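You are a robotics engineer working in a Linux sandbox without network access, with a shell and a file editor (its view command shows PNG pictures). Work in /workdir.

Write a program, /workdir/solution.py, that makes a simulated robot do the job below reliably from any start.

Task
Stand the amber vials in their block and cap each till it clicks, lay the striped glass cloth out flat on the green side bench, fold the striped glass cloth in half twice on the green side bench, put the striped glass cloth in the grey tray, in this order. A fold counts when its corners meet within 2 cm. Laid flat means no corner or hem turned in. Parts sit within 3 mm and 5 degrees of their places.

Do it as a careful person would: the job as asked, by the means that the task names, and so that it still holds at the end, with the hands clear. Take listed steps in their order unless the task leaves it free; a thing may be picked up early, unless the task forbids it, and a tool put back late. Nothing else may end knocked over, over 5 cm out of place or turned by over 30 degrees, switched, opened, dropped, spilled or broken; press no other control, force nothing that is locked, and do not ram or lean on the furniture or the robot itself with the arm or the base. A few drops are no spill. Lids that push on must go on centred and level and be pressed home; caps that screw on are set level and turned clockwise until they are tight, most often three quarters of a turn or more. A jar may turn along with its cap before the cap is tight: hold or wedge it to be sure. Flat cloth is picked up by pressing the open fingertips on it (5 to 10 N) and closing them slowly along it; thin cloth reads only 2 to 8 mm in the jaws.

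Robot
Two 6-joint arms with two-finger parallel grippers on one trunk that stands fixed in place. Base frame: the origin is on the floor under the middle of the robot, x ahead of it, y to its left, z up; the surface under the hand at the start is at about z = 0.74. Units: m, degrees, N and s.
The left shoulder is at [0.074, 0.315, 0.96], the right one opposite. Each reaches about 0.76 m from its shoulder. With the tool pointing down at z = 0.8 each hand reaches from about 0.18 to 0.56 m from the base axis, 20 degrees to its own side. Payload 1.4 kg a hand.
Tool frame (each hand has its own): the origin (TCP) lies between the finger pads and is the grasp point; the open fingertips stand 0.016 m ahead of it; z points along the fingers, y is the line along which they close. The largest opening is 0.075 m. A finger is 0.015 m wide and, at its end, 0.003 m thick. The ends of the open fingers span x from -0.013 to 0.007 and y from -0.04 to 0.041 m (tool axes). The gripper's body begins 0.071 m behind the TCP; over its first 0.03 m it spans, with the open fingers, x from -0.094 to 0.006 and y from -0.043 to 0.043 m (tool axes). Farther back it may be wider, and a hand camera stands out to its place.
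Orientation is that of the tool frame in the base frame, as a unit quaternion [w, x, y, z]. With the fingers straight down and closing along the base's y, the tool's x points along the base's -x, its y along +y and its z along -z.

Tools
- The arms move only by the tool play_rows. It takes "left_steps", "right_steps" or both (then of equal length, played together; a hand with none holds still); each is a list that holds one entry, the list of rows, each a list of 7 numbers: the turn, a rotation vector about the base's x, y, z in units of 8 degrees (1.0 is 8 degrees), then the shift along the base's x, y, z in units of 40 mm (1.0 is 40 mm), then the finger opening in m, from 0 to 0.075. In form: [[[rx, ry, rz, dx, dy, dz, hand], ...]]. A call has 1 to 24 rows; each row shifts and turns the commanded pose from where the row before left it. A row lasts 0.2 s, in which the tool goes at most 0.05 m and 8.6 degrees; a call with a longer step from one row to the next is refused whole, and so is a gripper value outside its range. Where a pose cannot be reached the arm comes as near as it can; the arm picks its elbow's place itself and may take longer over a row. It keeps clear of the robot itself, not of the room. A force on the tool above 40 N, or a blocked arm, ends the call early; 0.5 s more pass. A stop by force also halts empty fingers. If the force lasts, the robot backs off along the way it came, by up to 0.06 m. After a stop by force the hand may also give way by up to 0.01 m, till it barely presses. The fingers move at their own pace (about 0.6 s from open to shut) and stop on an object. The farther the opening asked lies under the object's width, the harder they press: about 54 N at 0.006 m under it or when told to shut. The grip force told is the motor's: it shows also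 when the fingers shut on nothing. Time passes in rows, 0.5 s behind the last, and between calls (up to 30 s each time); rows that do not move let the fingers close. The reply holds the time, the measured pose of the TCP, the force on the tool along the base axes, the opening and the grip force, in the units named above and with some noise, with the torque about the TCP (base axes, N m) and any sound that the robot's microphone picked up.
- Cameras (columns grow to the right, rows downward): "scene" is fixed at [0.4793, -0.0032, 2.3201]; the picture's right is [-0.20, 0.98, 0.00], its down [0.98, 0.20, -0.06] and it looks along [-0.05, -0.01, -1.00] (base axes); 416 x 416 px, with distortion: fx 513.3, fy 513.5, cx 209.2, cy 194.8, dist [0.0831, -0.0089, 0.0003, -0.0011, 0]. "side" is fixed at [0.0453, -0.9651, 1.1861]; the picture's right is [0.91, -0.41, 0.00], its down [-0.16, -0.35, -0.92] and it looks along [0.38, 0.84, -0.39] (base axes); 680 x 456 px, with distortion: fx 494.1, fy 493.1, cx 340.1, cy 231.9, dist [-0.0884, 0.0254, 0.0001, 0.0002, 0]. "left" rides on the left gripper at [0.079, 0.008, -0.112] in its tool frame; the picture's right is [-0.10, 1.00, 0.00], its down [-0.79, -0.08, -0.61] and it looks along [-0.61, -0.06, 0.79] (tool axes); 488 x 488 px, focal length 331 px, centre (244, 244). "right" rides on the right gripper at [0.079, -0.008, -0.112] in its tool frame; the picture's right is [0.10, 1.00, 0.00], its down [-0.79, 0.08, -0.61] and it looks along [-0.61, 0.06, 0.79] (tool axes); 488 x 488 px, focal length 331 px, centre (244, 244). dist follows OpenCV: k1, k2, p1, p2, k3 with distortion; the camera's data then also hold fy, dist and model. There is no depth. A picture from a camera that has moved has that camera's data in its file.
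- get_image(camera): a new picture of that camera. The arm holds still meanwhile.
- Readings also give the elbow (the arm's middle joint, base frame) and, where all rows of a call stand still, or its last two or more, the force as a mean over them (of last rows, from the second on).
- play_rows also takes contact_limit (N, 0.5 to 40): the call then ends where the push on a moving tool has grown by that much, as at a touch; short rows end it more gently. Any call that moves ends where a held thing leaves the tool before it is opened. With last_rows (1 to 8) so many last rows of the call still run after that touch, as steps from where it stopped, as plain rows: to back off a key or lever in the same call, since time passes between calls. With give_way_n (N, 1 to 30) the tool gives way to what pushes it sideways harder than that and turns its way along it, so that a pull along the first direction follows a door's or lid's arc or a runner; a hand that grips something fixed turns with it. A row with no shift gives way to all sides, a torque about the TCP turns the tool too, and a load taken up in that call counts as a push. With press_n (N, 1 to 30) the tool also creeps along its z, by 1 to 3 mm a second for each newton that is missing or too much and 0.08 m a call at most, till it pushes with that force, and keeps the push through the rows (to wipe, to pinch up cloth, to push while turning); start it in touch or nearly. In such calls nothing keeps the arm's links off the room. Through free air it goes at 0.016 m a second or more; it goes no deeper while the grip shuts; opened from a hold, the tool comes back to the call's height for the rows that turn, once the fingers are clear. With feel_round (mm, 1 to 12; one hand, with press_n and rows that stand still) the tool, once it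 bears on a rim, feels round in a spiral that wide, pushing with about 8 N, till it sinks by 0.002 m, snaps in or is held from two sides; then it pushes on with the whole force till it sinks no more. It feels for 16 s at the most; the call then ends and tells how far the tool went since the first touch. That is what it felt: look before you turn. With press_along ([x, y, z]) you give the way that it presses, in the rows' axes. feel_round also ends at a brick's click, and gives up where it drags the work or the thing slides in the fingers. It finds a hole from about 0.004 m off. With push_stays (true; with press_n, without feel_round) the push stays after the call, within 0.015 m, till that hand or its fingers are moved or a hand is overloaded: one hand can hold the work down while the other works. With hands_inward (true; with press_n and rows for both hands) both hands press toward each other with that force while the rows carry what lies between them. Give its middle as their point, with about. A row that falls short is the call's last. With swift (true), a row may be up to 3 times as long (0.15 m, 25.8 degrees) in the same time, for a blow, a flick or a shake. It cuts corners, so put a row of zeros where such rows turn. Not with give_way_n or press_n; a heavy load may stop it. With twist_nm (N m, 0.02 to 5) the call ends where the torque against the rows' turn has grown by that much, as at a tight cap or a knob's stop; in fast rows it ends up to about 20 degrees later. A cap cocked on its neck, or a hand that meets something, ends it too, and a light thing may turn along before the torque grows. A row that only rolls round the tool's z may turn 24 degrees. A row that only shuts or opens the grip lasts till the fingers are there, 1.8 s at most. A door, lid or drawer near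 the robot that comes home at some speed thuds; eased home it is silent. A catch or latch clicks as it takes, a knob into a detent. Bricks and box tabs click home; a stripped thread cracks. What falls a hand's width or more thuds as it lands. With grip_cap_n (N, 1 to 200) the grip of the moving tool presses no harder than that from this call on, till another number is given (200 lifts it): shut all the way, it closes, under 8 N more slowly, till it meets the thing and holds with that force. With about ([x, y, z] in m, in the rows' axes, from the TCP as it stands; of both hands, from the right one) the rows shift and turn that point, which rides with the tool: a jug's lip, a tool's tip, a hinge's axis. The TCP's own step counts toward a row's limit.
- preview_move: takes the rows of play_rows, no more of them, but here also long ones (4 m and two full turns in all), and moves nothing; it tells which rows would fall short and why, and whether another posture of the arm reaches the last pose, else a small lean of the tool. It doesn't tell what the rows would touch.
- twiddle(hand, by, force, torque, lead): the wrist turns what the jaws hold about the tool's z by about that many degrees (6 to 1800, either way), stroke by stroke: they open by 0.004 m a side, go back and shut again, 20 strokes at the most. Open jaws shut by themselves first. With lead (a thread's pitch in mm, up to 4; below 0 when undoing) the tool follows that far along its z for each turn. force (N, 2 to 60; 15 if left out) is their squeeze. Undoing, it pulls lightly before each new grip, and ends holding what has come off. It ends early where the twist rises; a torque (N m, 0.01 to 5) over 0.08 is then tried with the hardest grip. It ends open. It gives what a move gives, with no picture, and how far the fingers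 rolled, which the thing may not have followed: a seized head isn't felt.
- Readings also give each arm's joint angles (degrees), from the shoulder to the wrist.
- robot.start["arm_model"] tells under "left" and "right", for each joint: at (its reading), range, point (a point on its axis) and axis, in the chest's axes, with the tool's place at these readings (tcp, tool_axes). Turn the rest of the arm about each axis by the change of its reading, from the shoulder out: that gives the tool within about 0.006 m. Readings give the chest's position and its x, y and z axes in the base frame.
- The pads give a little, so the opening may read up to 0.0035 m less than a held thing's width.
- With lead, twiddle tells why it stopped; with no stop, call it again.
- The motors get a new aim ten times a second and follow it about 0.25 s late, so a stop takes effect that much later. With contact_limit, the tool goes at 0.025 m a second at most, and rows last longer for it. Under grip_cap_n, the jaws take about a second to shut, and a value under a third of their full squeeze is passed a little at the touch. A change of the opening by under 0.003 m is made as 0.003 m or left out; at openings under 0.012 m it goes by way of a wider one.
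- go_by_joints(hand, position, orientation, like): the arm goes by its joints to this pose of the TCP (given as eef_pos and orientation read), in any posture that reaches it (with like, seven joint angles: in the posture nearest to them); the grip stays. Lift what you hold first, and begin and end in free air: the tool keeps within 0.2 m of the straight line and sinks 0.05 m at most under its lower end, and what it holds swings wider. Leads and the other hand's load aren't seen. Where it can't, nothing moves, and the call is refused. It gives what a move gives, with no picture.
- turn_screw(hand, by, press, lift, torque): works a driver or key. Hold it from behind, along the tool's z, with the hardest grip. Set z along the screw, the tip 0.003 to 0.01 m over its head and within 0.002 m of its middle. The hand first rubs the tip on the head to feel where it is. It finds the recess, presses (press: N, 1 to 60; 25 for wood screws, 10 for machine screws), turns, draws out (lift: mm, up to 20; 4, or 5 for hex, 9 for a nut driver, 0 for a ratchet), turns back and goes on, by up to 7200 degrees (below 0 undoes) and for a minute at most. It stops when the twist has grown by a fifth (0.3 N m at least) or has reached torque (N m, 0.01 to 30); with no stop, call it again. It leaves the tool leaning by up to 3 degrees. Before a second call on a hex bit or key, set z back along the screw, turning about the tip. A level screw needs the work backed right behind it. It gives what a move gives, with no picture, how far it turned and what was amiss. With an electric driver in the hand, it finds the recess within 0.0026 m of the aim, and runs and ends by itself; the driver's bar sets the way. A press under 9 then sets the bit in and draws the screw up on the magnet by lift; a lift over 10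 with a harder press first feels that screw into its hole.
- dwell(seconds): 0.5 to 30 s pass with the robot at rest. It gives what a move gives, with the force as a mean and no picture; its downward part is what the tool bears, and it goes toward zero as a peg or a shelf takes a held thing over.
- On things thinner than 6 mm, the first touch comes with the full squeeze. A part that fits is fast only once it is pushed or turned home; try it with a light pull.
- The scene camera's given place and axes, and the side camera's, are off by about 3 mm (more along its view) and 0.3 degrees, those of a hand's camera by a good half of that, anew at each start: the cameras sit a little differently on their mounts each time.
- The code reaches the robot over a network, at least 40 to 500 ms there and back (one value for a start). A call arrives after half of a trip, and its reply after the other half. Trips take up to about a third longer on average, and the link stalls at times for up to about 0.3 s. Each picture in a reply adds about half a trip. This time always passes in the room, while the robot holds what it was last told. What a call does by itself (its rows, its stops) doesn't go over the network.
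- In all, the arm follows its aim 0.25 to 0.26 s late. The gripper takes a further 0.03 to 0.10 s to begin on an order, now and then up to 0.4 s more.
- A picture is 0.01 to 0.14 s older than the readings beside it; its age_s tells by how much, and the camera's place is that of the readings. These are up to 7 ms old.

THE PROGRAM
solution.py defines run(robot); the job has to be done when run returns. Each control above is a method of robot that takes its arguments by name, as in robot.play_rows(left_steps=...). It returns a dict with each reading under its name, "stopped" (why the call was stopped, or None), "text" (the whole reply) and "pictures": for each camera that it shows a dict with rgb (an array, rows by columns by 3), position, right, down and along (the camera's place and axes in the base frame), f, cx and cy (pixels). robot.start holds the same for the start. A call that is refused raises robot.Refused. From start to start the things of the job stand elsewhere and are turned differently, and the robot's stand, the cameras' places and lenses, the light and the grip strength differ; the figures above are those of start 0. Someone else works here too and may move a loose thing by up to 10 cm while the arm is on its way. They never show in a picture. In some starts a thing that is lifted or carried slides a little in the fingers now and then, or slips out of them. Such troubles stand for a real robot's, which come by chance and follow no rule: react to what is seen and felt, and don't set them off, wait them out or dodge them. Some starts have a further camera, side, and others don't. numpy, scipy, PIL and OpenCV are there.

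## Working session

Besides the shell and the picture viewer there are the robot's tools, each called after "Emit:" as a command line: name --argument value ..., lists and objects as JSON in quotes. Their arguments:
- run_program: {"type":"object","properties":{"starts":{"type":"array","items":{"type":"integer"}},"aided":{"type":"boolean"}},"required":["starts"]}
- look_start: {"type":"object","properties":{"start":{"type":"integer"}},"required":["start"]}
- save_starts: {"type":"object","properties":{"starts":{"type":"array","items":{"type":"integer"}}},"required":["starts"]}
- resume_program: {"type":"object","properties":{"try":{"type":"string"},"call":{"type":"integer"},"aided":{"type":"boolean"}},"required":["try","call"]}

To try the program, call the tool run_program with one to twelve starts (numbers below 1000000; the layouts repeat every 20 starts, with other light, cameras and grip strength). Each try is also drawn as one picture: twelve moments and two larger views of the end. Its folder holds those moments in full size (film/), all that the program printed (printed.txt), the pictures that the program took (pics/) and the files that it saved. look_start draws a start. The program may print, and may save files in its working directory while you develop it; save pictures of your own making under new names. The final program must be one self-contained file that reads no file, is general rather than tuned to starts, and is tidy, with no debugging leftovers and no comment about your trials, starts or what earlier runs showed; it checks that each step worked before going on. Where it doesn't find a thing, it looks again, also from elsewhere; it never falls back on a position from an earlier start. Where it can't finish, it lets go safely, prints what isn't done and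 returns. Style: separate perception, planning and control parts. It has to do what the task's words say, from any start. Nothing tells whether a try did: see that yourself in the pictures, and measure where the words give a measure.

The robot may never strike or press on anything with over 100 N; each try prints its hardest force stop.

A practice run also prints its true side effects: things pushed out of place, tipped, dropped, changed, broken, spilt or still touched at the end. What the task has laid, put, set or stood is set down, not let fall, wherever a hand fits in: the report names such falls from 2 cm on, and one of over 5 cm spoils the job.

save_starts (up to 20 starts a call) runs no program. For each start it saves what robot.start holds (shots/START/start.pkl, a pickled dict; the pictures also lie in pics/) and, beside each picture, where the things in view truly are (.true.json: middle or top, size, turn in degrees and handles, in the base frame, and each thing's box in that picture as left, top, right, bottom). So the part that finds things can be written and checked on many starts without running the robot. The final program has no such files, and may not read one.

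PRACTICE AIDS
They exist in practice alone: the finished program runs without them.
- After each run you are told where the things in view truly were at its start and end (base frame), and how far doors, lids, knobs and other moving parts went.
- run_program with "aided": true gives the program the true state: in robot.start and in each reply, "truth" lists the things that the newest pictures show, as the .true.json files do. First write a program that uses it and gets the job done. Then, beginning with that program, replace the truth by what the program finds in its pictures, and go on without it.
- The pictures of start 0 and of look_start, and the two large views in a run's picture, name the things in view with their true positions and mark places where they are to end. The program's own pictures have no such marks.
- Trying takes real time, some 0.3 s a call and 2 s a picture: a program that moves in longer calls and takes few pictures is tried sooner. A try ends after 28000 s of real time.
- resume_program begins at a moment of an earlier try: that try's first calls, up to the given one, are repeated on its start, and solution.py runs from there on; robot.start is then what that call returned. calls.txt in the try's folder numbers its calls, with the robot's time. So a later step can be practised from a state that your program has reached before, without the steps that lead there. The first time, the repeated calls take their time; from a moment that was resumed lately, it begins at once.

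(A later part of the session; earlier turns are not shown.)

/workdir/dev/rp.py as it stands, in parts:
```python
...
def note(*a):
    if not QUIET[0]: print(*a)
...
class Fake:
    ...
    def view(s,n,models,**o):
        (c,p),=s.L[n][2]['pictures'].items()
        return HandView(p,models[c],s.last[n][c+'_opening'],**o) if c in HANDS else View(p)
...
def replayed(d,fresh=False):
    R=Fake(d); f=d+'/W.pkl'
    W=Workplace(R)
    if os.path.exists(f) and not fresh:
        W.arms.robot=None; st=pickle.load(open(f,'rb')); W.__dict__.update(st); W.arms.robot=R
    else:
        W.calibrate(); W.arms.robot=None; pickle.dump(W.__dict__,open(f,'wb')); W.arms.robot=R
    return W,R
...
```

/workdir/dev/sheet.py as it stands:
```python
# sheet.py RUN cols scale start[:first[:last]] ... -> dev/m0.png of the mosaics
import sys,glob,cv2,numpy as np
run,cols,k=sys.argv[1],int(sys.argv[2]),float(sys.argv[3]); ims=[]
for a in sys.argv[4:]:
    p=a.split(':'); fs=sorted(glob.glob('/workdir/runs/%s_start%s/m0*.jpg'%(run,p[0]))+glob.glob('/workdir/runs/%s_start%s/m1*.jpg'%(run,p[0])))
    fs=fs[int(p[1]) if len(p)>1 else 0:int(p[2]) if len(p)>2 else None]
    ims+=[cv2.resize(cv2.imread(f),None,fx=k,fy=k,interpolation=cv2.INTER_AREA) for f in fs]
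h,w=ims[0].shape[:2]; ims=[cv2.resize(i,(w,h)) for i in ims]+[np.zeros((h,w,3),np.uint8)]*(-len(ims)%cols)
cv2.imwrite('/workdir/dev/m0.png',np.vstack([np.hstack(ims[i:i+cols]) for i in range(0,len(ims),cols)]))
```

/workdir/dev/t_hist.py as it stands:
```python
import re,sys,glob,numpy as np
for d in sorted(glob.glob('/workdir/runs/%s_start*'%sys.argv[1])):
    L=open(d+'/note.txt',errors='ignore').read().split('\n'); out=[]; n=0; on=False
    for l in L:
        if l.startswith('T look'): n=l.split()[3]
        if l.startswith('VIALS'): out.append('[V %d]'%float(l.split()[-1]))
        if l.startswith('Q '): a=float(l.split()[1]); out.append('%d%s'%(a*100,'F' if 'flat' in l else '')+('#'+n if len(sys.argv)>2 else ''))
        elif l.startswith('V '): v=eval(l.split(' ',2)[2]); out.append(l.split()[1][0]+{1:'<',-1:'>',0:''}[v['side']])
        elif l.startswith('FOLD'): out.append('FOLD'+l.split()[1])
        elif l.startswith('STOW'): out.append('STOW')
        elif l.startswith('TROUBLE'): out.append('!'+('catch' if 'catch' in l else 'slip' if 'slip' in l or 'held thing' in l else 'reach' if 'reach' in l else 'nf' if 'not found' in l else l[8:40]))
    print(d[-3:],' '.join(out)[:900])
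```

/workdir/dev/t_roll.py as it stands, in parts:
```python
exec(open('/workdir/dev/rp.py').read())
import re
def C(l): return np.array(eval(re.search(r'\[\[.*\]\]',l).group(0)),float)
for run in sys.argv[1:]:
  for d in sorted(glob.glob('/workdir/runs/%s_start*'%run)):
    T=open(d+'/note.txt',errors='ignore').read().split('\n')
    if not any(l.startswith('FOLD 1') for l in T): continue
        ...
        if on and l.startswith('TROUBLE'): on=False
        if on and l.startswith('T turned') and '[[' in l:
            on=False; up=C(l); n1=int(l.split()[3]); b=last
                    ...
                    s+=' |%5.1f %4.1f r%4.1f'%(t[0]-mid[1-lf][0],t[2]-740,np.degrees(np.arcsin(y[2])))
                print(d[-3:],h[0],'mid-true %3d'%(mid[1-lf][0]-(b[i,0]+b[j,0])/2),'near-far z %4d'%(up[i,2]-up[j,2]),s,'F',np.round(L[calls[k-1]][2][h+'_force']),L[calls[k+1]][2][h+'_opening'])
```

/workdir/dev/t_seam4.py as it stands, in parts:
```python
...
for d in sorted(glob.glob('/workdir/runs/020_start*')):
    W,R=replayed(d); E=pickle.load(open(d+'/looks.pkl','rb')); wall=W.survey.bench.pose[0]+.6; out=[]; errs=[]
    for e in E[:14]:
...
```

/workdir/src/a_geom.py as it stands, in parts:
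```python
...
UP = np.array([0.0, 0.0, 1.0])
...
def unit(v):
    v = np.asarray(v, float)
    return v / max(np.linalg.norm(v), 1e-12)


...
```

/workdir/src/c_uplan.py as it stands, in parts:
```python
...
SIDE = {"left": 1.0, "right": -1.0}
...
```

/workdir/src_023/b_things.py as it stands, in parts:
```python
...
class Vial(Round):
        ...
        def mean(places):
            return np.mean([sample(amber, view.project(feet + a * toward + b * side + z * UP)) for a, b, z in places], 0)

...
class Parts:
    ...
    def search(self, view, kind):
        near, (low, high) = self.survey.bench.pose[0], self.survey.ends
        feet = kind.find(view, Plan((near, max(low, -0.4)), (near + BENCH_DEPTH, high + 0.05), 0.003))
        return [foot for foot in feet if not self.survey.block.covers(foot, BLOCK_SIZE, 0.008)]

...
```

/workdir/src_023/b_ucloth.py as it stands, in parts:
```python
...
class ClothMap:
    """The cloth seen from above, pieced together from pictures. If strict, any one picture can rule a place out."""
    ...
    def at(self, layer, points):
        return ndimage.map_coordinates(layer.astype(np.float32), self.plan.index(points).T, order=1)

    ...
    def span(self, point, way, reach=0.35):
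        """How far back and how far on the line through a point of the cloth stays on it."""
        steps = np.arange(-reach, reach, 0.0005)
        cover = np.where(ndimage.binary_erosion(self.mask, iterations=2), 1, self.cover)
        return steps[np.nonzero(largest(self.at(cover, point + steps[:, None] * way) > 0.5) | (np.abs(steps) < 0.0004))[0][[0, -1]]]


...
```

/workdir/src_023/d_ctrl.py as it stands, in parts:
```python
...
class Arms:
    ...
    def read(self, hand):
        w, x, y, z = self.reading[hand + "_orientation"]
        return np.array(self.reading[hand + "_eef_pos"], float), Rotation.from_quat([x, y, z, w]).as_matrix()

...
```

```bash
cd /workdir; cat > dev/t_mid.py <<'E'
exec(open('/workdir/dev/rp.py').read())
import re
from scipy.signal import find_peaks
def C(l): return np.array(eval(re.search(r'\[\[.*\]\]',l).group(0)),float)
ims=[]
for run in sys.argv[1:]:
  for d in sorted(glob.glob('/workdir/runs/%s_start*'%run)):
    T=open(d+'/note.txt',errors='ignore').read().split('\n')
    if not any(l.startswith('FOLD 1') for l in T) or not os.path.exists(d+'/looks.pkl'): continue
    W,R=replayed(d); L=R.L; on=False; LK={k['n']:k for k in pickle.load(open(d+'/looks.pkl','rb'))}
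    for l in T:
        if l.startswith('T look') and '[[' in l: last=C(l); n0=int(l.split()[3])
        if l.startswith('FOLD 1'): on=True
        if on and l.startswith('  midline'): mid=np.array(eval(l[10:]))
        if on and l.startswith('TROUBLE'): on=False
        if on and l.startswith('T turned') and '[[' in l:
            on=False; up=C(l); b=last; k=LK[n0]; W.survey.tray.pose=k['tray']; W.survey.block.pose=k['block']
            m=ClothMap([R.view(n,W.models) for n in k['ns']],W.survey)
            E=np.c_[mid/1e3,[.74,.74]]; left=unit(E[0]-E[1]); ahead=np.cross(left,UP)
            for lf,h in ((1,'left'),(0,'right')):
                near=b[:,0]<b[:,0].mean(); lft=b[:,1]>b[:,1].mean()
                i=[q for q in range(4) if near[q] and lft[q]==lf][0]; j=[q for q in range(4) if not near[q] and lft[q]==lf][0]
                c=E[1-lf]-.02*SIDE[h]*left; s=np.arange(-.2,.2,.0005)
                prof=np.mean([m.at(m.red,c+u*left+s[:,None]*ahead) for u in (-.006,0,.006)],0)
                pk=find_peaks(ndimage.gaussian_filter1d(prof,4),height=.15,distance=30)[0]
                st=s[pk]*1e3; cs=st[np.argmin(abs(st))]+(-4.5 if i in(0,3) else 4.5)
                print(d[-3:],h[0],'c%d'%i,'near-far z %4d'%(up[i,2]-up[j,2]),'aim-material %5.1f'%-cs,'stripes',np.round(st).astype(int),'span',np.round(m.span(c,ahead)*1e3))
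E
time python3 dev/t_mid.py 026 023
```

```text
208 l c0 near-far z  -34 aim-material   2.0 stripes [-163 -112  -57    3   56  111] span [-168.  161.]
208 r c3 near-far z    1 aim-material   4.5 stripes [-162 -108  -56    0   59  115] span [-166.  163.]
216 l c2 near-far z   -2 aim-material   5.0 stripes [-119  -66   -9   47  104  163] span [-169.  170.]
216 r c1 near-far z    2 aim-material   4.5 stripes [-116  -63   -9   49  107  159] span [-163.  164.]
218 l c2 near-far z   -6 aim-material  11.5 stripes [-71 -16  42  98 152] span [-155.  158.]
218 r c1 near-far z  -17 aim-material   8.0 stripes [-120  -69  -12   44  102  152] span [-131.  159.]
230 l c2 near-far z    4 aim-material   2.5 stripes [-116  -62   -7   49  105  161] span [-166.  166.]
230 r c1 near-far z  -53 aim-material   9.5 stripes [-124  -71  -14   39   92  148] span [-171.  153.]
238 l c2 near-far z  -53 aim-material  18.5 stripes [-125  -75  -23   36   92] span [-169.  144.]
238 r c1 near-far z    3 aim-material   8.5 stripes [-116  -61  -13   45  101  156] span [-162.  161.]
238 l c2 near-far z   -5 aim-material -10.5 stripes [-108  -53    6   61  115] span [-158.  152.]
238 r c1 near-far z   29 aim-material -25.5 stripes [-88 -34  21  76 128] span [-139.  165.]
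248 l c0 near-far z   -5 aim-material  -9.5 stripes [-153  -99  -44   14   68  124] span [-158.  166.]
248 r c3 near-far z   48 aim-material -11.5 stripes [-135  -96  -41   16   71  128] span [-150.  168.]
250 l c2 near-far z  -11 aim-material   3.5 stripes [-118  -64   -8   48  104  158] span [-166.  162.]
250 r c1 near-far z    5 aim-material   2.0 stripes [-116  -64   -6   47  104  158] span [-164.  163.]
258 l c2 near-far z   -2 aim-material  -5.5 stripes [-112  -57    1   56  109  165] span [-163.  170.]
258 r c1 near-far z    0 aim-material  -7.0 stripes [-108  -55    3   60  115  168] span [-159.  173.]
268 l c0 near-far z    0 aim-material  -3.0 stripes [-159 -106  -50    8   64  118] span [-163.  170.]
268 r c3 near-far z   41 aim-material  -9.5 stripes [-34  14  70 125] span [-52. 172.]
270 l c2 near-far z    2 aim-material   1.0 stripes [-116  -62   -5   50  106  161] span [-163.  167.]
270 r c1 near-far z  -35 aim-material   5.5 stripes [-116  -63  -10   46  103  156] span [-162.  161.]
276 l c2 near-far z   -6 aim-material   2.5 stripes [-118  -65   -7   49  106  160] span [-167.  166.]
276 r c1 near-far z    8 aim-material  10.0 stripes [-115  -63  -14   44  101  154] span [-159.  159.]
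278 l c2 near-far z   -9 aim-material   1.0 stripes [-115  -62   -5   49  104  157] span [-163.  163.]
278 r c1 near-far z    3 aim-material   5.0 stripes [-118  -63   -9   48  104  161] span [-165.  165.]
160 l c2 near-far z  -42 aim-material   6.0 stripes [-123  -68  -10   46  102] span [-174.  144.]
160 r c1 near-far z    0 aim-material   7.5 stripes [-123  -68  -12   47  104  159] span [-160.  163.]
162 l c2 near-far z   -1 aim-material   6.0 stripes [-119  -66  -10   46  101  157] span [-169.  162.]
162 r c1 near-far z   -1 aim-material   8.0 stripes [-119  -68  -12   44  100  155] span [-167.  160.]
162 l c2 near-far z   -5 aim-material   2.0 stripes [-117  -65   -6   48  102] span [-165.  157.]
162 r c1 near-far z  -16 aim-material   6.5 stripes [-112  -66  -11   47  103  159] span [-158.  163.]
162 l c1 near-far z    5 aim-material   2.0 stripes [-114  -59   -6   46  101  156] span [-162.  162.]
162 r c2 near-far z  -66 aim-material -30.0 stripes [-101  -26   26   84  138] span [-153.  143.]
163 l c0 near-far z    0 aim-material  -3.5 stripes [-157 -105  -49    8   66  114] span [-161.  167.]
163 r c3 near-far z    4 aim-material  -4.5 stripes [-147 -103  -49    9   65  119] span [-151.  169.]
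166 l c0 near-far z  -14 aim-material  -1.0 stripes [-160 -107  -52    6   63  121] span [-165.  171.]
166 r c3 near-far z    1 aim-material  -5.5 stripes [-156 -105  -49   10   68  124] span [-161.  172.]
166 l c0 near-far z  -16 aim-material  -2.5 stripes [-161 -108  -52    7   64  118] span [-166.  171.]
166 r c3 near-far z   10 aim-material  -5.5 stripes [-158 -104  -49   10   66  121] span [-163.  170.]
168 l c0 near-far z   -1 aim-material   4.5 stripes [-161 -109  -56    0   58  114] span [-166.  164.]
168 r c3 near-far z  -15 aim-material   4.0 stripes [-162 -110  -56    1   58  115] span [-168.  163.]
171 l c2 near-far z    0 aim-material   3.0 stripes [-116  -62   -7   49  106  158] span [-165.  163.]
171 r c1 near-far z   -4 aim-material   5.5 stripes [-78 -10  33  87 142] span [-19. 147.]
171 l c3 near-far z    3 aim-material   4.5 stripes [-155 -104  -48    0   54  109] span [-160.  159.]
171 r c0 near-far z  -10 aim-material   7.0 stripes [-161 -112  -57   -2   53  109] span [-166.  160.]
173 l c1 near-far z    5 aim-material   6.0 stripes [-117  -66  -10   46  101  155] span [-165.  160.]
173 r c2 near-far z   -7 aim-material   4.0 stripes [-119  -65   -8   49  107] span [-166.  153.]
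178 l c2 near-far z   -5 aim-material  -5.5 stripes [-114  -58    1   58  115  165] span [-164.  170.]
178 r c1 near-far z    8 aim-material  -8.0 stripes [-105  -53    4   59  114  168] span [-148.  172.]
real	0m50.271s
user	0m45.990s
sys	0m3.146s
```

```bash
cd /workdir; cat dev/t_f2.py; python3 dev/t_f2.py 023 "FOLD 2" | cut -c1-330
```

```text
import re,sys,glob,numpy as np
def C(l): return np.array(eval(re.search(r'\[\[.*\]\]',l).group(0)),float)
def off(c,ref=None):
    return ' '.join('%d-%d:%s'%(i,j,str((c[i]-c[j]).astype(int).tolist()).replace(' ','')) for i,j in ref)
for d in sorted(glob.glob('/workdir/runs/%s_start*'%sys.argv[1])):
    L=open(d+'/note.txt',errors='ignore').read().split('\n'); cur=None; last=None
    for i,l in enumerate(L):
        if l.startswith(('FOLD','STOW','PART','DRAW','AGAIN')): cur=dict(head=l,before=last,ev=[],up=None,tip=None)
        if cur and l.startswith('TROUBLE'): cur['ev'].append('!'+l[8:40])
        if cur and l.startswith('  lifted'): cur['ev'].append([round(float(x)*1e3,1) for x in re.findall(r'0\.\d+',l)])
        if cur and l.startswith('  up'): cur['tip']=np.array(re.findall(r'-?\d+\.',l)[:3],float)
        if cur and l.startswith('T up') and '[[' in l: cur['up']=C(l)
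        if l.startswith('T look') and '[[' in l:
            last=C(l)
            if cur:
                k=cur['head'].split('{')[0].strip()
                if k in sys.argv[2:]:
                    c=last; s=d[-3:]+' #'+l.split()[3]+' '+re.sub("[{}':,]",'',cur['head']).replace('.0 ',' ')+' '+str(cur['ev'])
                    if k in('FOLD 1','DRAW'): print(s,off(c,((0,1),(3,2))),'len',[int(np.linalg.norm(c[a]-c[b])) for a,b in((0,3),(1,2))],'before',[int(np.linalg.norm(cur['before'][a]-cur['before'][b])) for a,b in((0,1),(3,2),(0,3),(1,2))])
                    else:
                        print(s); b=cur['before']
                        print('      before',off(b,((0,1),(3,2))+(((0,3),(1,2)) if k in('AGAIN','STOW') else ())),'| up',(cur['up']-cur['tip']).astype(int).tolist() if cur['up'] is not None else '')
                        print('      after ',off(c,((0,1),(3,2))+(((0,3),(1,2)) if k!='PART' else ())))
                cur=None
160 #862 FOLD 2 thick 0.0025 press 13 nip 0.048 share 0.5 lean 20 apex 0.16 sweep 0.0 [[2.7]]
      before 0-1:[7,7,-1] 3-2:[-42,-34,1] | up 
      after  0-1:[7,6,-1] 3-2:[-43,21,-10] 0-3:[46,-36,-10] 1-2:[-4,-21,-19]
162 #492 FOLD 2 thick 0.0025 press 13 nip 0.062 share 0.35 lean 45 apex 0.11 sweep 1.0 [[3.1]]
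      before 0-1:[-3,-12,0] 3-2:[-5,-23,1] | up 
      after  0-1:[-5,-11,0] 3-2:[-8,-50,-8] 0-3:[2,-15,-1] 1-2:[-1,-54,-9]
162 #820 FOLD 2 thick 0.004 press 13 nip 0.062 share 0.5 lean 20 apex 0.16 sweep 0.0 [[2.9]]
      before 0-1:[5,-3,15] 3-2:[-4,-14,12] | up 
      after  0-1:[9,-33,-33] 3-2:[-4,-14,13] 0-3:[20,26,-4] 1-2:[7,45,42]
163 #530 FOLD 2 thick 0.0025 press 8 nip 0.048 share 0.35 lean 20 apex 0.16 sweep 0.0 [[6.7]]
      before 0-1:[-2,2,-12] 3-2:[-8,27,-15] | up 
      after  0-1:[-8,13,4] 3-2:[-6,25,-19] 0-3:[3,-4,29] 1-2:[5,8,6]
166 #603 FOLD 2 thick 0.0025 press 8 nip 0.048 share 0.35 lean 20 apex 0.11 sweep 0.0 [[3.1]]
      before 0-1:[7,15,-6] 3-2:[-5,-2,1] | up 
      after  0-1:[3,3,15] 3-2:[-5,-4,-1] 0-3:[-16,11,19] 1-2:[-24,4,3]
166 #883 FOLD 2 thick 0.004 press 8 nip 0.062 share 0.5 lean 20 apex 0.16 sweep 1.0 [[3.7]]
      before 0-1:[14,16,-8] 3-2:[-18,-7,0] | up 
      after  0-1:[10,7,18] 3-2:[-17,-9,3] 0-3:[13,31,20] 1-2:[-14,15,5]
168 #906 FOLD 2 thick 0.0025 press 8 nip 0.062 share 0.35 lean 20 apex 0.16 sweep 0.0 [[2.9]]
      before 0-1:[1,21,2] 3-2:[-8,27,-8] | up 
      after  0-1:[0,15,4] 3-2:[3,-33,1] 0-3:[-6,39,-16] 1-2:[-3,-9,-19]
171 #533 FOLD 2 thick 0.0025 press 13 nip 0.048 share 0.5 lean 45 apex 0.16 sweep 0.0 [[2.4]]
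      before 0-1:[37,-68,0] 3-2:[7,-8,6] | up 
      after  0-1:[39,-67,0] 3-2:[1,-1,-6] 0-3:[10,-8,-2] 1-2:[-28,58,-8]
171 #745 FOLD 2 thick 0.004 press 13 nip 0.062 share 0.5 lean 20 apex 0.16 sweep 0.0 [[10.2]]
      before 0-1:[4,-15,-17] 3-2:[-8,-6,-2] | up 
      after  0-1:[5,-14,-17] 3-2:[6,213,-9] 0-3:[7,-242,-5] 1-2:[8,-15,3]
173 #893 FOLD 2 thick 0.004 press 13 nip 0.048 share 0.5 lean 45 apex 0.11 sweep 1.0 [[2.5]]
      before 0-1:[19,21,11] 3-2:[-13,27,2] | up 
      after  0-1:[37,-87,21] 3-2:[-13,27,2] 0-3:[-8,-16,23] 1-2:[-58,98,4]
178 #500 FOLD 2 thick 0.0025 press 8 nip 0.048 share 0.5 lean 20 apex 0.16 sweep 0.0 [[6.0]]
      before 0-1:[5,-3,6] 3-2:[0,-5,4] | up 
      after  0-1:[4,-1,4] 3-2:[1,-6,-9] 0-3:[-7,-11,-6] 1-2:[-10,-16,-19]
```

```bash
cd /workdir; python3 dev/t_f1.py 023 026 | cut -c1-200; sed -n '/def lay_pair/,/def spread_by/p' src_023/e_ucloth.py
```

```text
160 523 run 0.321  | c2,c3 hang [-25,2,32] [-19,-29,74] -> [42,34,-1] | c1,c0 hang [3,-3,33] [4,1,33] -> [-7,-7,1]
162 566 run 0.326  | c2,c3 hang [8,44,44] [2,30,45] -> [-13,17,-8] | c1,c0 hang [-166,97,1] [166,86,2] -> [-327,33,-1]
162 557 run 0.326  | c2,c3 hang [5,8,38] [4,-27,43] -> [5,23,-1] | c1,c0 hang [-10,14,40] [-9,-5,56] -> [3,12,0]
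162 545 run 0.321  | c1,c0 hang [-16,-4,38] [20,-6,33] -> [-5,3,-15] | c2,c3 hang [-39,9,1] [7,-1,67] -> [4,14,-12]
163 543 run 0.321  | c0,c1 hang [-5,-4,34] [18,-1,34] -> [-2,2,-12] | c3,c2 hang [-4,28,37] [13,1,33] -> [-8,27,-15]
166 553 run 0.321  | c0,c1 hang [2,-3,31] [17,-22,45] -> [7,15,-6] | c3,c2 hang [5,5,32] [9,6,31] -> [-5,-2,1]
166 551 run 0.326  | c0,c1 hang [1,-1,37] [9,-20,53] -> [14,16,-8] | c3,c2 hang [4,2,39] [3,4,29] -> [-18,-7,0]
168 554 run 0.326  | c0,c1 hang [26,7,37] [23,-15,38] -> [1,21,2] | c3,c2 hang [-20,14,38] [-11,-8,53] -> [-8,27,-8]
171 536 run 0.321  | c2,c3 hang [3,0,31] [15,-12,31] -> [-7,8,-6] | c1,c0 hang [-13,18,52] [15,-21,56] -> [-37,68,0]
171 546 run 0.321  | c3,c2 hang [-6,-5,37] [1,6,34] -> [-8,-6,-2] | c0,c1 hang [-11,-5,30] [11,6,40] -> [4,-15,-17]
173 524 run 0.326  | c1,c0 hang [-21,-18,47] [29,4,42] -> [-19,-21,-11] | c2,c3 hang [-31,10,44] [-7,26,51] -> [13,-27,-2]
178 560 run 0.321  | c2,c3 hang [-2,1,26] [16,-4,31] -> [0,5,-4] | c1,c0 hang [-24,10,35] [3,-1,27] -> [-5,3,-6]
208 548 run 0.321  | c0,c1 hang [-22,-1,30] [-11,-15,64] -> [30,15,-2] | c3,c2 hang [-7,1,34] [10,4,33] -> [-4,-5,-5]
216 567 run 0.321  | c2,c3 hang [-10,-4,29] [17,-6,31] -> [-2,-1,-6] | c1,c0 hang [-9,3,32] [6,-3,30] -> [-6,0,0]
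218 485 run 0.321  | c2,c3 hang [8,19,54] [23,6,60] -> [8,17,-14] | c1,c0 hang [13,40,30] [3,-5,47] -> [19,33,28]
230 566 run 0.321  | c2,c3 hang [-10,7,34] [-1,-8,30] -> [-6,17,-3] | c1,c0 hang [-18,8,18] [-7,-12,71] -> [6,57,-7]
238 525 run 0.321  | c2,c3 hang [-19,-1,16] [22,-8,69] -> [64,13,-22] | c1,c0 hang [1,-5,33] [19,-3,30] -> [-9,-7,4]
238 507 run 0.321  | c2,c3 hang [13,5,48] [40,-24,53] -> [-3,33,-23] | c1,c0 hang [12,14,53] [28,4,24] -> [-38,0,-8]
248 525 run 0.321  | c0,c1 hang [-8,0,26] [7,-2,31] -> [-3,-6,-2] | c3,c2 hang [-29,11,64] [-1,-6,16] -> [-69,30,-1]
250 564 run 0.321  | c2,c3 hang [-18,-2,30] [-8,-3,41] -> [-4,0,0] | c1,c0 hang [-13,6,36] [13,-3,31] -> [-12,4,-2]
258 565 run 0.321  | c2,c3 hang [1,-2,33] [10,-2,35] -> [-1,-1,-10] | c1,c0 hang [11,4,31] [13,2,31] -> [-3,-5,0]
268 520 run 0.321  | c0,c1 hang [-14,-5,33] [4,3,33] -> [-5,-10,-2] | c3,c2 hang [-25,16,54] [-4,0,13] -> [-79,58,-2]
270 558 run 0.321  | c2,c3 hang [-19,7,35] [8,-8,33] -> [-3,20,-3] | c1,c0 hang [-11,14,9] [8,-9,44] -> [34,18,2]
276 546 run 0.321  | c2,c3 hang [-20,2,35] [11,-4,41] -> [5,6,-17] | c1,c0 hang [-18,4,40] [2,-6,32] -> [-7,4,-7]
278 555 run 0.321  | c2,c3 hang [1,0,33] [8,-13,42] -> [6,9,-1] | c1,c0 hang [-9,-2,31] [6,-5,28] -> [-6,2,-1]
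    def lay_pair(self, ends, way, top, speed=0.2, lean=0.0):
        """Lays what hangs from both hands, with as long a run as the arms and the bench allow."""
        farthest = min(0.76, self.edge + BENCH_DEPTH - 0.05)
        for run in np.arange(top + 0.17, 0.1, -0.015):
            paths = {h: plan_lay(ends[h], way, top, run, lean) for h in HANDS}
            if all(0.19 < paths[h][0][0] < farthest and reachable(self.models[h], paths[h]) for h in HANDS):
                break
        note("  lay", way[0], "top %.3f run %.3f" % (top, run))
        self.lay(paths, speed)

    def spread_by(self, grasp, places, wide):
```

```bash
cd /workdir; cat dev/zoom.py; cat dev/t_ear.py; python3 dev/t_hist.py 026 1 | cut -c1-330 | grep -E "^(208|238|248|268|276)"
```

```text
# zoom.py RUN cols half_mm start:n:corner ...   corner crops from the mosaics
import sys,glob,cv2,numpy as np,pickle
run,cols,half=sys.argv[1],int(sys.argv[2]),int(sys.argv[3]); ims=[]
for a in sys.argv[4:]:
    s,n,c=a.split(':'); im=cv2.imread('/workdir/runs/%s_start%s/m%04d.jpg'%(run,s,int(n)))
    x={'l':100,'r':545}[c[1]]; y={'t':95,'b':405}[c[0]]
    im=cv2.copyMakeBorder(im,half,half,half,half,cv2.BORDER_CONSTANT)[y:y+2*half,x:x+2*half]; im=cv2.resize(im,(390,390),interpolation=cv2.INTER_CUBIC); cv2.putText(im,a,(4,20),0,.7,(0,255,255),2); ims.append(im)
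ims+=[np.zeros_like(ims[0])]*(-len(ims)%cols)
cv2.imwrite('/workdir/dev/m0.png',np.vstack([np.hstack(ims[i:i+cols]) for i in range(0,len(ims),cols)]))
import re,sys,glob,numpy as np
def C(l): return np.array(eval(re.search(r'\[\[.*\]\]',l).group(0)),float)
def inset(c):
    d=lambda i,j:np.linalg.norm((c[i]-c[j])[:2]); s={0:1,1:0,2:3,3:2}; l={0:3,3:0,1:2,2:1}; g={0:2,2:0,1:3,3:1}
    return np.array([min(581-d(i,g[i]),1.4*(332-d(i,s[i]))+8,1.4*(472-d(i,l[i]))+8) for i in range(4)])
for run in sys.argv[1:]:
  for d in sorted(glob.glob('/workdir/runs/%s_start*'%run)):
    L=open(d+'/note.txt',errors='ignore').read().split('\n'); S=[]; act=None
    for i,l in enumerate(L):
        if l.startswith('T look') and '[[' in l: S.append(dict(c=C(l),n=l.split()[3],a=0,act='',op='',bad=''))
        elif S and l.startswith('Q '): S[-1]['a']=float(l.split()[1])
        elif S and l.startswith('V '): v=eval(l.split(' ',2)[2]); S[-1]['act']=l.split()[1][0]+{1:'<',-1:'>',0:''}[v['side']]
        elif S and l.startswith('  lifted'): S[-1]['op']=[round(float(x)*1e3,1) for x in re.findall(r'0\.\d+',l)]
        elif S and l.startswith('TROUBLE'): S[-1]['bad']='!'
    out=[]
    for a,b in zip(S,S[1:]):
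        if a['a']>.9 and b['a']>.9 and a['act'].startswith('e') and not a['bad']:
            ia,ib=inset(a['c']),inset(b['c']); x=a['c'][:,0]; held=(x<np.median(x))==(a['act']=='e<')
            for k in range(4):
                if max(ia[k],ib[k])>22: out.append('#%s c%d %s %d>%d'%(a['n'],k,'HELD%.1f'%a['op'][int(a['c'][k,1]<a['c'][:,1].mean())] if held[k] else 'free'+a['act'][1],ia[k],ib[k]))
    if out: print(d[-12:],'; '.join(out))
208 26#48 h 53#70 e< 65#101 e> !catch 64#121 e> 98#148 e< 99#175 !spread  FOLD1 50#204 36#229 42#245 45#259 35#284 41#300 45#315 35#343 40#358 46#374 FOLD2 26#399 24#427 24#457 !slip 24#480 STOW 26#513 !nf
238 27#47 h 32#71 p 65#99 e> 90#124 e< !slip 91#147 e< 96#175 e< 95#201 !spread  FOLD1 51#232 FOLD2 27#258 26#286 26#314 25#344 STOW 14#376 14#376 h 27#404 h 27#426 p 47#454 p 56#480 e> 89#504 !spread  FOLD1 52#535 38#562 44#578 48#592 36#617 41#633 45#649
248 26#50 h !catch 27#67 h 28#91 p 56#120 e> !slip 37#150 p !reach 37#165 p !reach 40#187 p !catch 41#218 p !catch 38#242 p !reach 38#260 p !reach 41#284 p !slip 40#315 p 53#342 e> 91#371 e> 98#398 e> 96#426 !spread  FOLD1 52#461 41#486 48#502 49#518 37#542 44#556 49#570 36#594 41#608 46#624 FOLD2 21#654 !slip 21#677 !catch 22#6
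268 26#52 h 51#74 e> 73#101 e< 95#129 e> 96#157 e> 95#185 !spread  FOLD1 52#219 39#246 45#261 49#275 42#299 47#315 37#339 44#353 48#368 FOLD2 28#394 28#394 h 25#416 h 21#438 p !reach
276 25#49 h 36#72 p 56#104 e> 86#128 e< 97#156 e> 95#183 e< 97#210 !spread  FOLD1 50#240 34#264 42#280 47#296 39#320 46#335 49#349 36#373 42#388 47#404 FOLD2 25#430 25#459 25#489 25#519 STOW 16#551
```

```bash
cd /workdir; python3 dev/sheet.py 2>&1 | head -3; cat dev/pick.py; python3 dev/pick.py 026 3 0.85 20 630 20 480 208:175 238:175 238:201 248:426 268:185 276:210
```

```text
Traceback (most recent call last):
  File "/workdir/dev/sheet.py", line 3, in <module>
    run,cols,k=sys.argv[1],int(sys.argv[2]),float(sys.argv[3]); ims=[]
# pick.py RUN cols scale x0 x1 y0 y1 start:n ... -> crops of mosaics
import sys,glob,cv2,numpy as np
run,cols,k=sys.argv[1],int(sys.argv[2]),float(sys.argv[3]); x0,x1,y0,y1=map(int,sys.argv[4:8]); ims=[]
for a in sys.argv[8:]:
    s,n=a.split(':'); im=cv2.imread('/workdir/runs/%s_start%s/m%04d.jpg'%(run,s,int(n)))[y0:y1,x0:x1]
    im=cv2.resize(im,None,fx=k,fy=k,interpolation=cv2.INTER_AREA if k<1 else cv2.INTER_CUBIC); cv2.putText(im,a,(4,16),0,.55,(0,255,255),2); ims.append(im)
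ims+=[np.zeros_like(ims[0])]*(-len(ims)%cols)
cv2.imwrite('/workdir/dev/m0.png',np.vstack([np.hstack(ims[i:i+cols]) for i in range(0,len(ims),cols)]))
```

View /workdir/dev/m0.png

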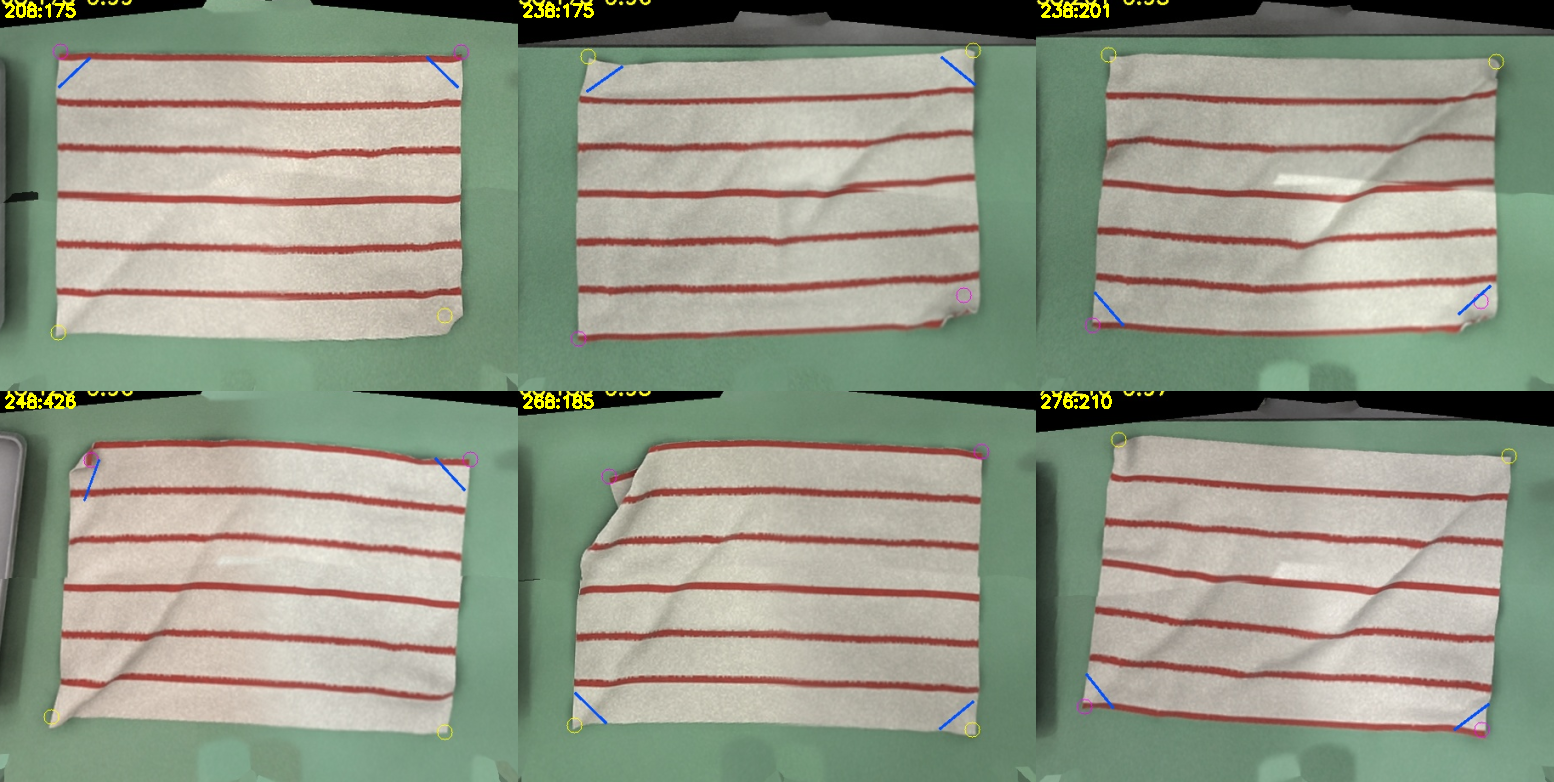

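```bash
cd /workdir; python3 dev/t_ear.py 020 022 023 026 | cut -c1-600
```

```text
020_start130 #444 c0 free> 6>42; #444 c1 HELD1.7 49>45; #444 c2 HELD2.3 24>42; #444 c3 free> 6>42
022_start140 #122 c3 free> 82>80; #150 c3 free> 80>87; #177 c3 free> 87>17
022_start141 #169 c3 free< 29>21; #196 c3 free< 21>31; #223 c3 free< 31>29; #250 c3 free< 29>20; #276 c3 free< 20>25; #302 c3 free< 25>22; #328 c3 free< 22>26; #433 c1 free> 20>23
022_start142 #126 c0 free< 5>54; #126 c3 free< 85>23; #153 c0 free< 54>5; #153 c3 free< 23>24; #341 c3 free< 51>33; #367 c3 free< 33>32; #393 c3 free< 32>37
022_start143 #425 c0 HELD2.2 24>5; #425 c1 free< 23>13; #425 c2 free< 24>5; #425 c3 HELD2.0 23>12
022_start145 #247 c1 HELD1.8 34>12; #247 c2 HELD2.9 45>36; #247 c3 free< 20>25; #274 c2 free> 36>12; #274 c3 HELD1.9 25>23
022_start146 #383 c3 free> 24>24
022_start149 #340 c1 free< 23>20; #366 c1 free< 20>30; #410 c1 HELD2.6 26>19
022_start153 #195 c1 free< 37>18; #195 c3 HELD1.9 17>23; #223 c1 HELD1.9 18>27; #223 c3 free> 23>15; #251 c1 free< 27>21; #277 c1 HELD2.2 21>35; #304 c1 free< 35>25; #331 c1 free< 25>31; #359 c1 free< 31>18; #359 c3 HELD2.6 20>28
023_start162 #716 c1 HELD1.9 27>21; #716 c3 free< 34>12
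023_start166 #416 c1 free< 27>41; #442 c1 free< 41>26; #470 c1 HELD2.4 26>33; #498 c1 free< 33>28; #526 c1 HELD3.1 28>26; #803 c1 HELD2.0 30>29
023_start168 #440 c1 free< 69>70; #440 c3 HELD2.0 22>19; #466 c1 free< 70>71; #492 c1 free< 71>77; #518 c1 free< 77>72; #545 c1 free< 72>75; #572 c1 free< 75>73; #598 c1 free< 73>74
023_start169 #396 c3 free< 35>39; #422 c3 free< 39>34; #449 c3 free< 34>37; #475 c3 free< 37>37; #502 c3 free< 37>37; #528 c3 free< 37>34; #554 c1 HELD2.0 19>23; #554 c3 free< 34>41
023_start170 #343 c3 free< 31>31; #371 c3 free< 31>32; #398 c3 free< 32>32; #426 c3 free< 32>31; #453 c3 free< 31>33; #479 c3 free< 33>33; #505 c3 free< 33>34
023_start171 #639 c1 free< 33>17
023_start173 #379 c1 free> 66>19; #379 c3 HELD1.8 47>56; #407 c3 free< 56>54; #435 c1 HELD2.2 20>22; #435 c3 free< 54>46; #463 c1 HELD2.2 22>22; #463 c3 free< 46>55; #489 c1 HELD1.8 22>22; #489 c3 free< 55>54; #515 c1 HELD2.2 22>25; #515 c3 free< 54>50; #542 c1 HELD1.8 25>21; #542 c3 free< 50>49; #725 c1 HELD1.8 20>25; #725 c3 free< 42>35; #751 c1 HELD2.2 25>19; #751 c3 free< 35>34; #777 c3 HELD2.2 34>41; #805 c1 HELD2.2 15>27; #805 c3 free< 41>40
023_start176 #445 c1 free< 66>67; #445 c3 HELD2.1 35>42; #471 c1 free< 67>63; #471 c3 HELD2.1 42>43; #497 c1 HELD1.8 63>47; #497 c3 free> 43>29
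023_start178 #353 c3 free< 62>9
026_start208 #148 c1 free< 11>31
026_start238 #147 c2 HELD3.8 23>6; #147 c3 free< 43>30; #175 c1 HELD1.8 7>26; #175 c3 free< 30>27
026_start248 #371 c3 free> 83>41; #398 c3 free> 41>44
026_start268 #129 c3 free> 35>24; #157 c3 free> 24>54
026_start270 #216 c3 free< 28>13
026_start276 #183 c1 HELD2.4 3>25
```

```bash
cd /workdir; python3 dev/t_hist.py 026 1 | grep -o "^[0-9]*\|STOW [^A-Z]*" | tr '\n' ' '; echo; python3 dev/pick.py 026 4 0.6 20 630 20 480 208:513 216:$(ls runs/026_start216/m*.jpg | tail -1 | sed 's/.*m0*//;s/.jpg//') 218:$(ls runs/026_start218/m*.jpg | tail -1 | sed 's/.*m0*//;s/.jpg//') 238:376 258:$(ls runs/026_start258/m*.jpg | tail -1 | sed 's/.*m0*//;s/.jpg//') 270:$(ls runs/026_start270/m*.jpg | tail -1 | sed 's/.*m0*//;s/.jpg//') 276:551 278:$(ls runs/026_start278/m*.jpg | tail -1 | sed 's/.*m0*//;s/.jpg//'); sed -n 1,110p src/b_cam.py
```

```text
208 STOW 26#513 !nf 216 STOW !slip 20#471  STOW 17#504 !nf 218 STOW 15#796 230 STOW 24#358 24#358 h 24#382 h !reach 238 STOW 14#376 14#376 h 27#404 h 27#426 p 47#454 p 56#480 e> 89#504 !spread   248 STOW !catch 22#745  STOW 25#776 !nf 250 258 STOW !slip 24#462  STOW 15#493 268 270 STOW 25#577 276 STOW 16#551 278 STOW 20#499 


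# =====================================================================================================
# Perception: cameras, colours and edges
# =====================================================================================================

class View:
    """A picture with its camera's lens and pose (axes: right, down, along as columns)."""

    range = 3.0

    def __init__(self, picture):
        self.rgb = np.asarray(picture["rgb"])
        self.position = np.array(picture["position"], float)
        axes = np.column_stack([picture["right"], picture["down"], picture["along"]])
        self.axes = Rotation.from_matrix(axes).as_matrix()
        self.focal = vec(picture["f"], picture.get("fy", picture["f"]))
        self.centre = vec(picture["cx"], picture["cy"]) - 0.5
        self.dist = np.array(picture.get("dist", np.zeros(5)), float)
        self.clear = np.ones(self.rgb.shape[:2], np.float32)
        self.measure_colours()

    def measure_colours(self):
        """Logarithms of brightness and of colour ratios, the latter freed of the camera's cast by the bench's colour."""
        logs = np.log(cv2.GaussianBlur(self.rgb.astype(np.float32), (0, 0), 0.6) + 8.0)
        self.light = logs.mean(axis=2)
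        self.green = logs[..., 1] - 0.5 * (logs[..., 0] + logs[..., 2])
        self.bench_green = float(np.clip(np.percentile(self.green[self.clear > 0], 90), 0.17, 0.26))
        bench = (self.green > 0.75 * self.bench_green) & (self.green < 0.3) & (self.clear > 0)
        warm = logs[..., 0] - logs[..., 2]
        self.bench_light = float(np.median(self.light[bench] if bench.sum() > 500 else self.light))
        warm -= np.median(warm[bench]) + 0.07 if bench.sum() > 500 else 0.0
        self.red, self.amber = warm / 2 - self.green, warm / 2 + self.green

    def hide(self, points, border):
        """Marks the picture of a convex thing as telling nothing."""
        shape = np.zeros(self.clear.shape, np.uint8)
        if ((points - self.position) @ self.axes[:, 2]).min() > 0.02:
            cv2.fillConvexPoly(shape, cv2.convexHull(np.round(self.project(points)).astype(np.int32)), 1)
            self.clear[cv2.dilate(shape, np.ones((2 * border + 1,) * 2, np.uint8)) > 0] = 0

    def project(self, points, pose=None):
        position, axes = pose or (self.position, self.axes)
        local = (np.asarray(points, float) - position) @ axes
        xy = local[..., :2] / np.maximum(local[..., 2:], 1e-3)
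        return self.distort(xy) * self.focal + self.centre

    def distort(self, xy):
        if not self.dist.any():
            return xy
        k1, k2, p1, p2, k3 = self.dist
        x, y = xy[..., 0], xy[..., 1]
        r2 = np.minimum(x * x + y * y, 2.0)
        gain = 1 + r2 * (k1 + r2 * (k2 + r2 * k3))
        return np.stack([x * gain + 2 * p1 * x * y + p2 * (r2 + 2 * x * x),
                         y * gain + 2 * p2 * x * y + p1 * (r2 + 2 * y * y)], axis=-1)

    def rays(self, pixels):
        seen = (np.asarray(pixels, float) - self.centre) / self.focal
        xy = seen
        for _ in range(6):
            xy = xy + seen - self.distort(xy)
        return np.concatenate([xy, np.ones_like(xy[..., :1])], axis=-1) @ self.axes.T

    def on_plane(self, pixels, z):
        rays = self.rays(pixels)
        return self.position + rays * (z - self.position[2]) / np.minimum(rays[..., 2:], -1e-3)


class HandView(View):
    """A hand camera's picture. Its pose follows the arm's calibration; the gripper is masked out."""

    range = 0.8

    def __init__(self, picture, model, opening, border=7):
        super().__init__(picture)
        self.model, self.opening, self.play = model, opening, np.zeros(6)
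        tool = self.axes @ model.seat[1].T
        self.joints = model.solve(self.position - tool @ model.seat[0], tool)[0]
        for slab in gripper_slabs(opening):
            cv2.fillConvexPoly(self.clear, cv2.convexHull(self.project(slab, model.true_seat()).astype(np.int32)), 0)
        self.clear[380:] = 0
        self.clear = cv2.erode(self.clear, np.ones((2 * border + 1,) * 2, np.uint8))
        self.measure_colours()
        self.refresh()

    def refresh(self):
        self.tool = self.model.pose(self.joints + self.play)
        self.position, self.axes = self.model.camera(*self.tool)
        return self


def sample(image, pixels, outside=0.0):
    pixels = np.asarray(pixels, float)
    return ndimage.map_coordinates(image, [pixels[..., 1], pixels[..., 0]], order=1, cval=outside)


def greenness(view, pixels):
    """1 on the bare bench, 0 on things that are not green, nan where the picture does not tell."""
    level = np.clip(sample(view.green, pixels) / view.bench_green, 0.0, 1.0)
    return np.where(sample(view.clear, pixels) > 0.99, level, np.nan)


class Plan:
    """A square grid over the bench, for seeing pictures from above."""

    def __init__(self, low, high, cell):
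        self.low, self.cell = np.asarray(low, float)[:2], cell
        self.xy = np.stack(np.meshgrid(*(np.arange(low[i], high[i], cell) for i in (0, 1)), indexing="ij"), axis=-1)
```

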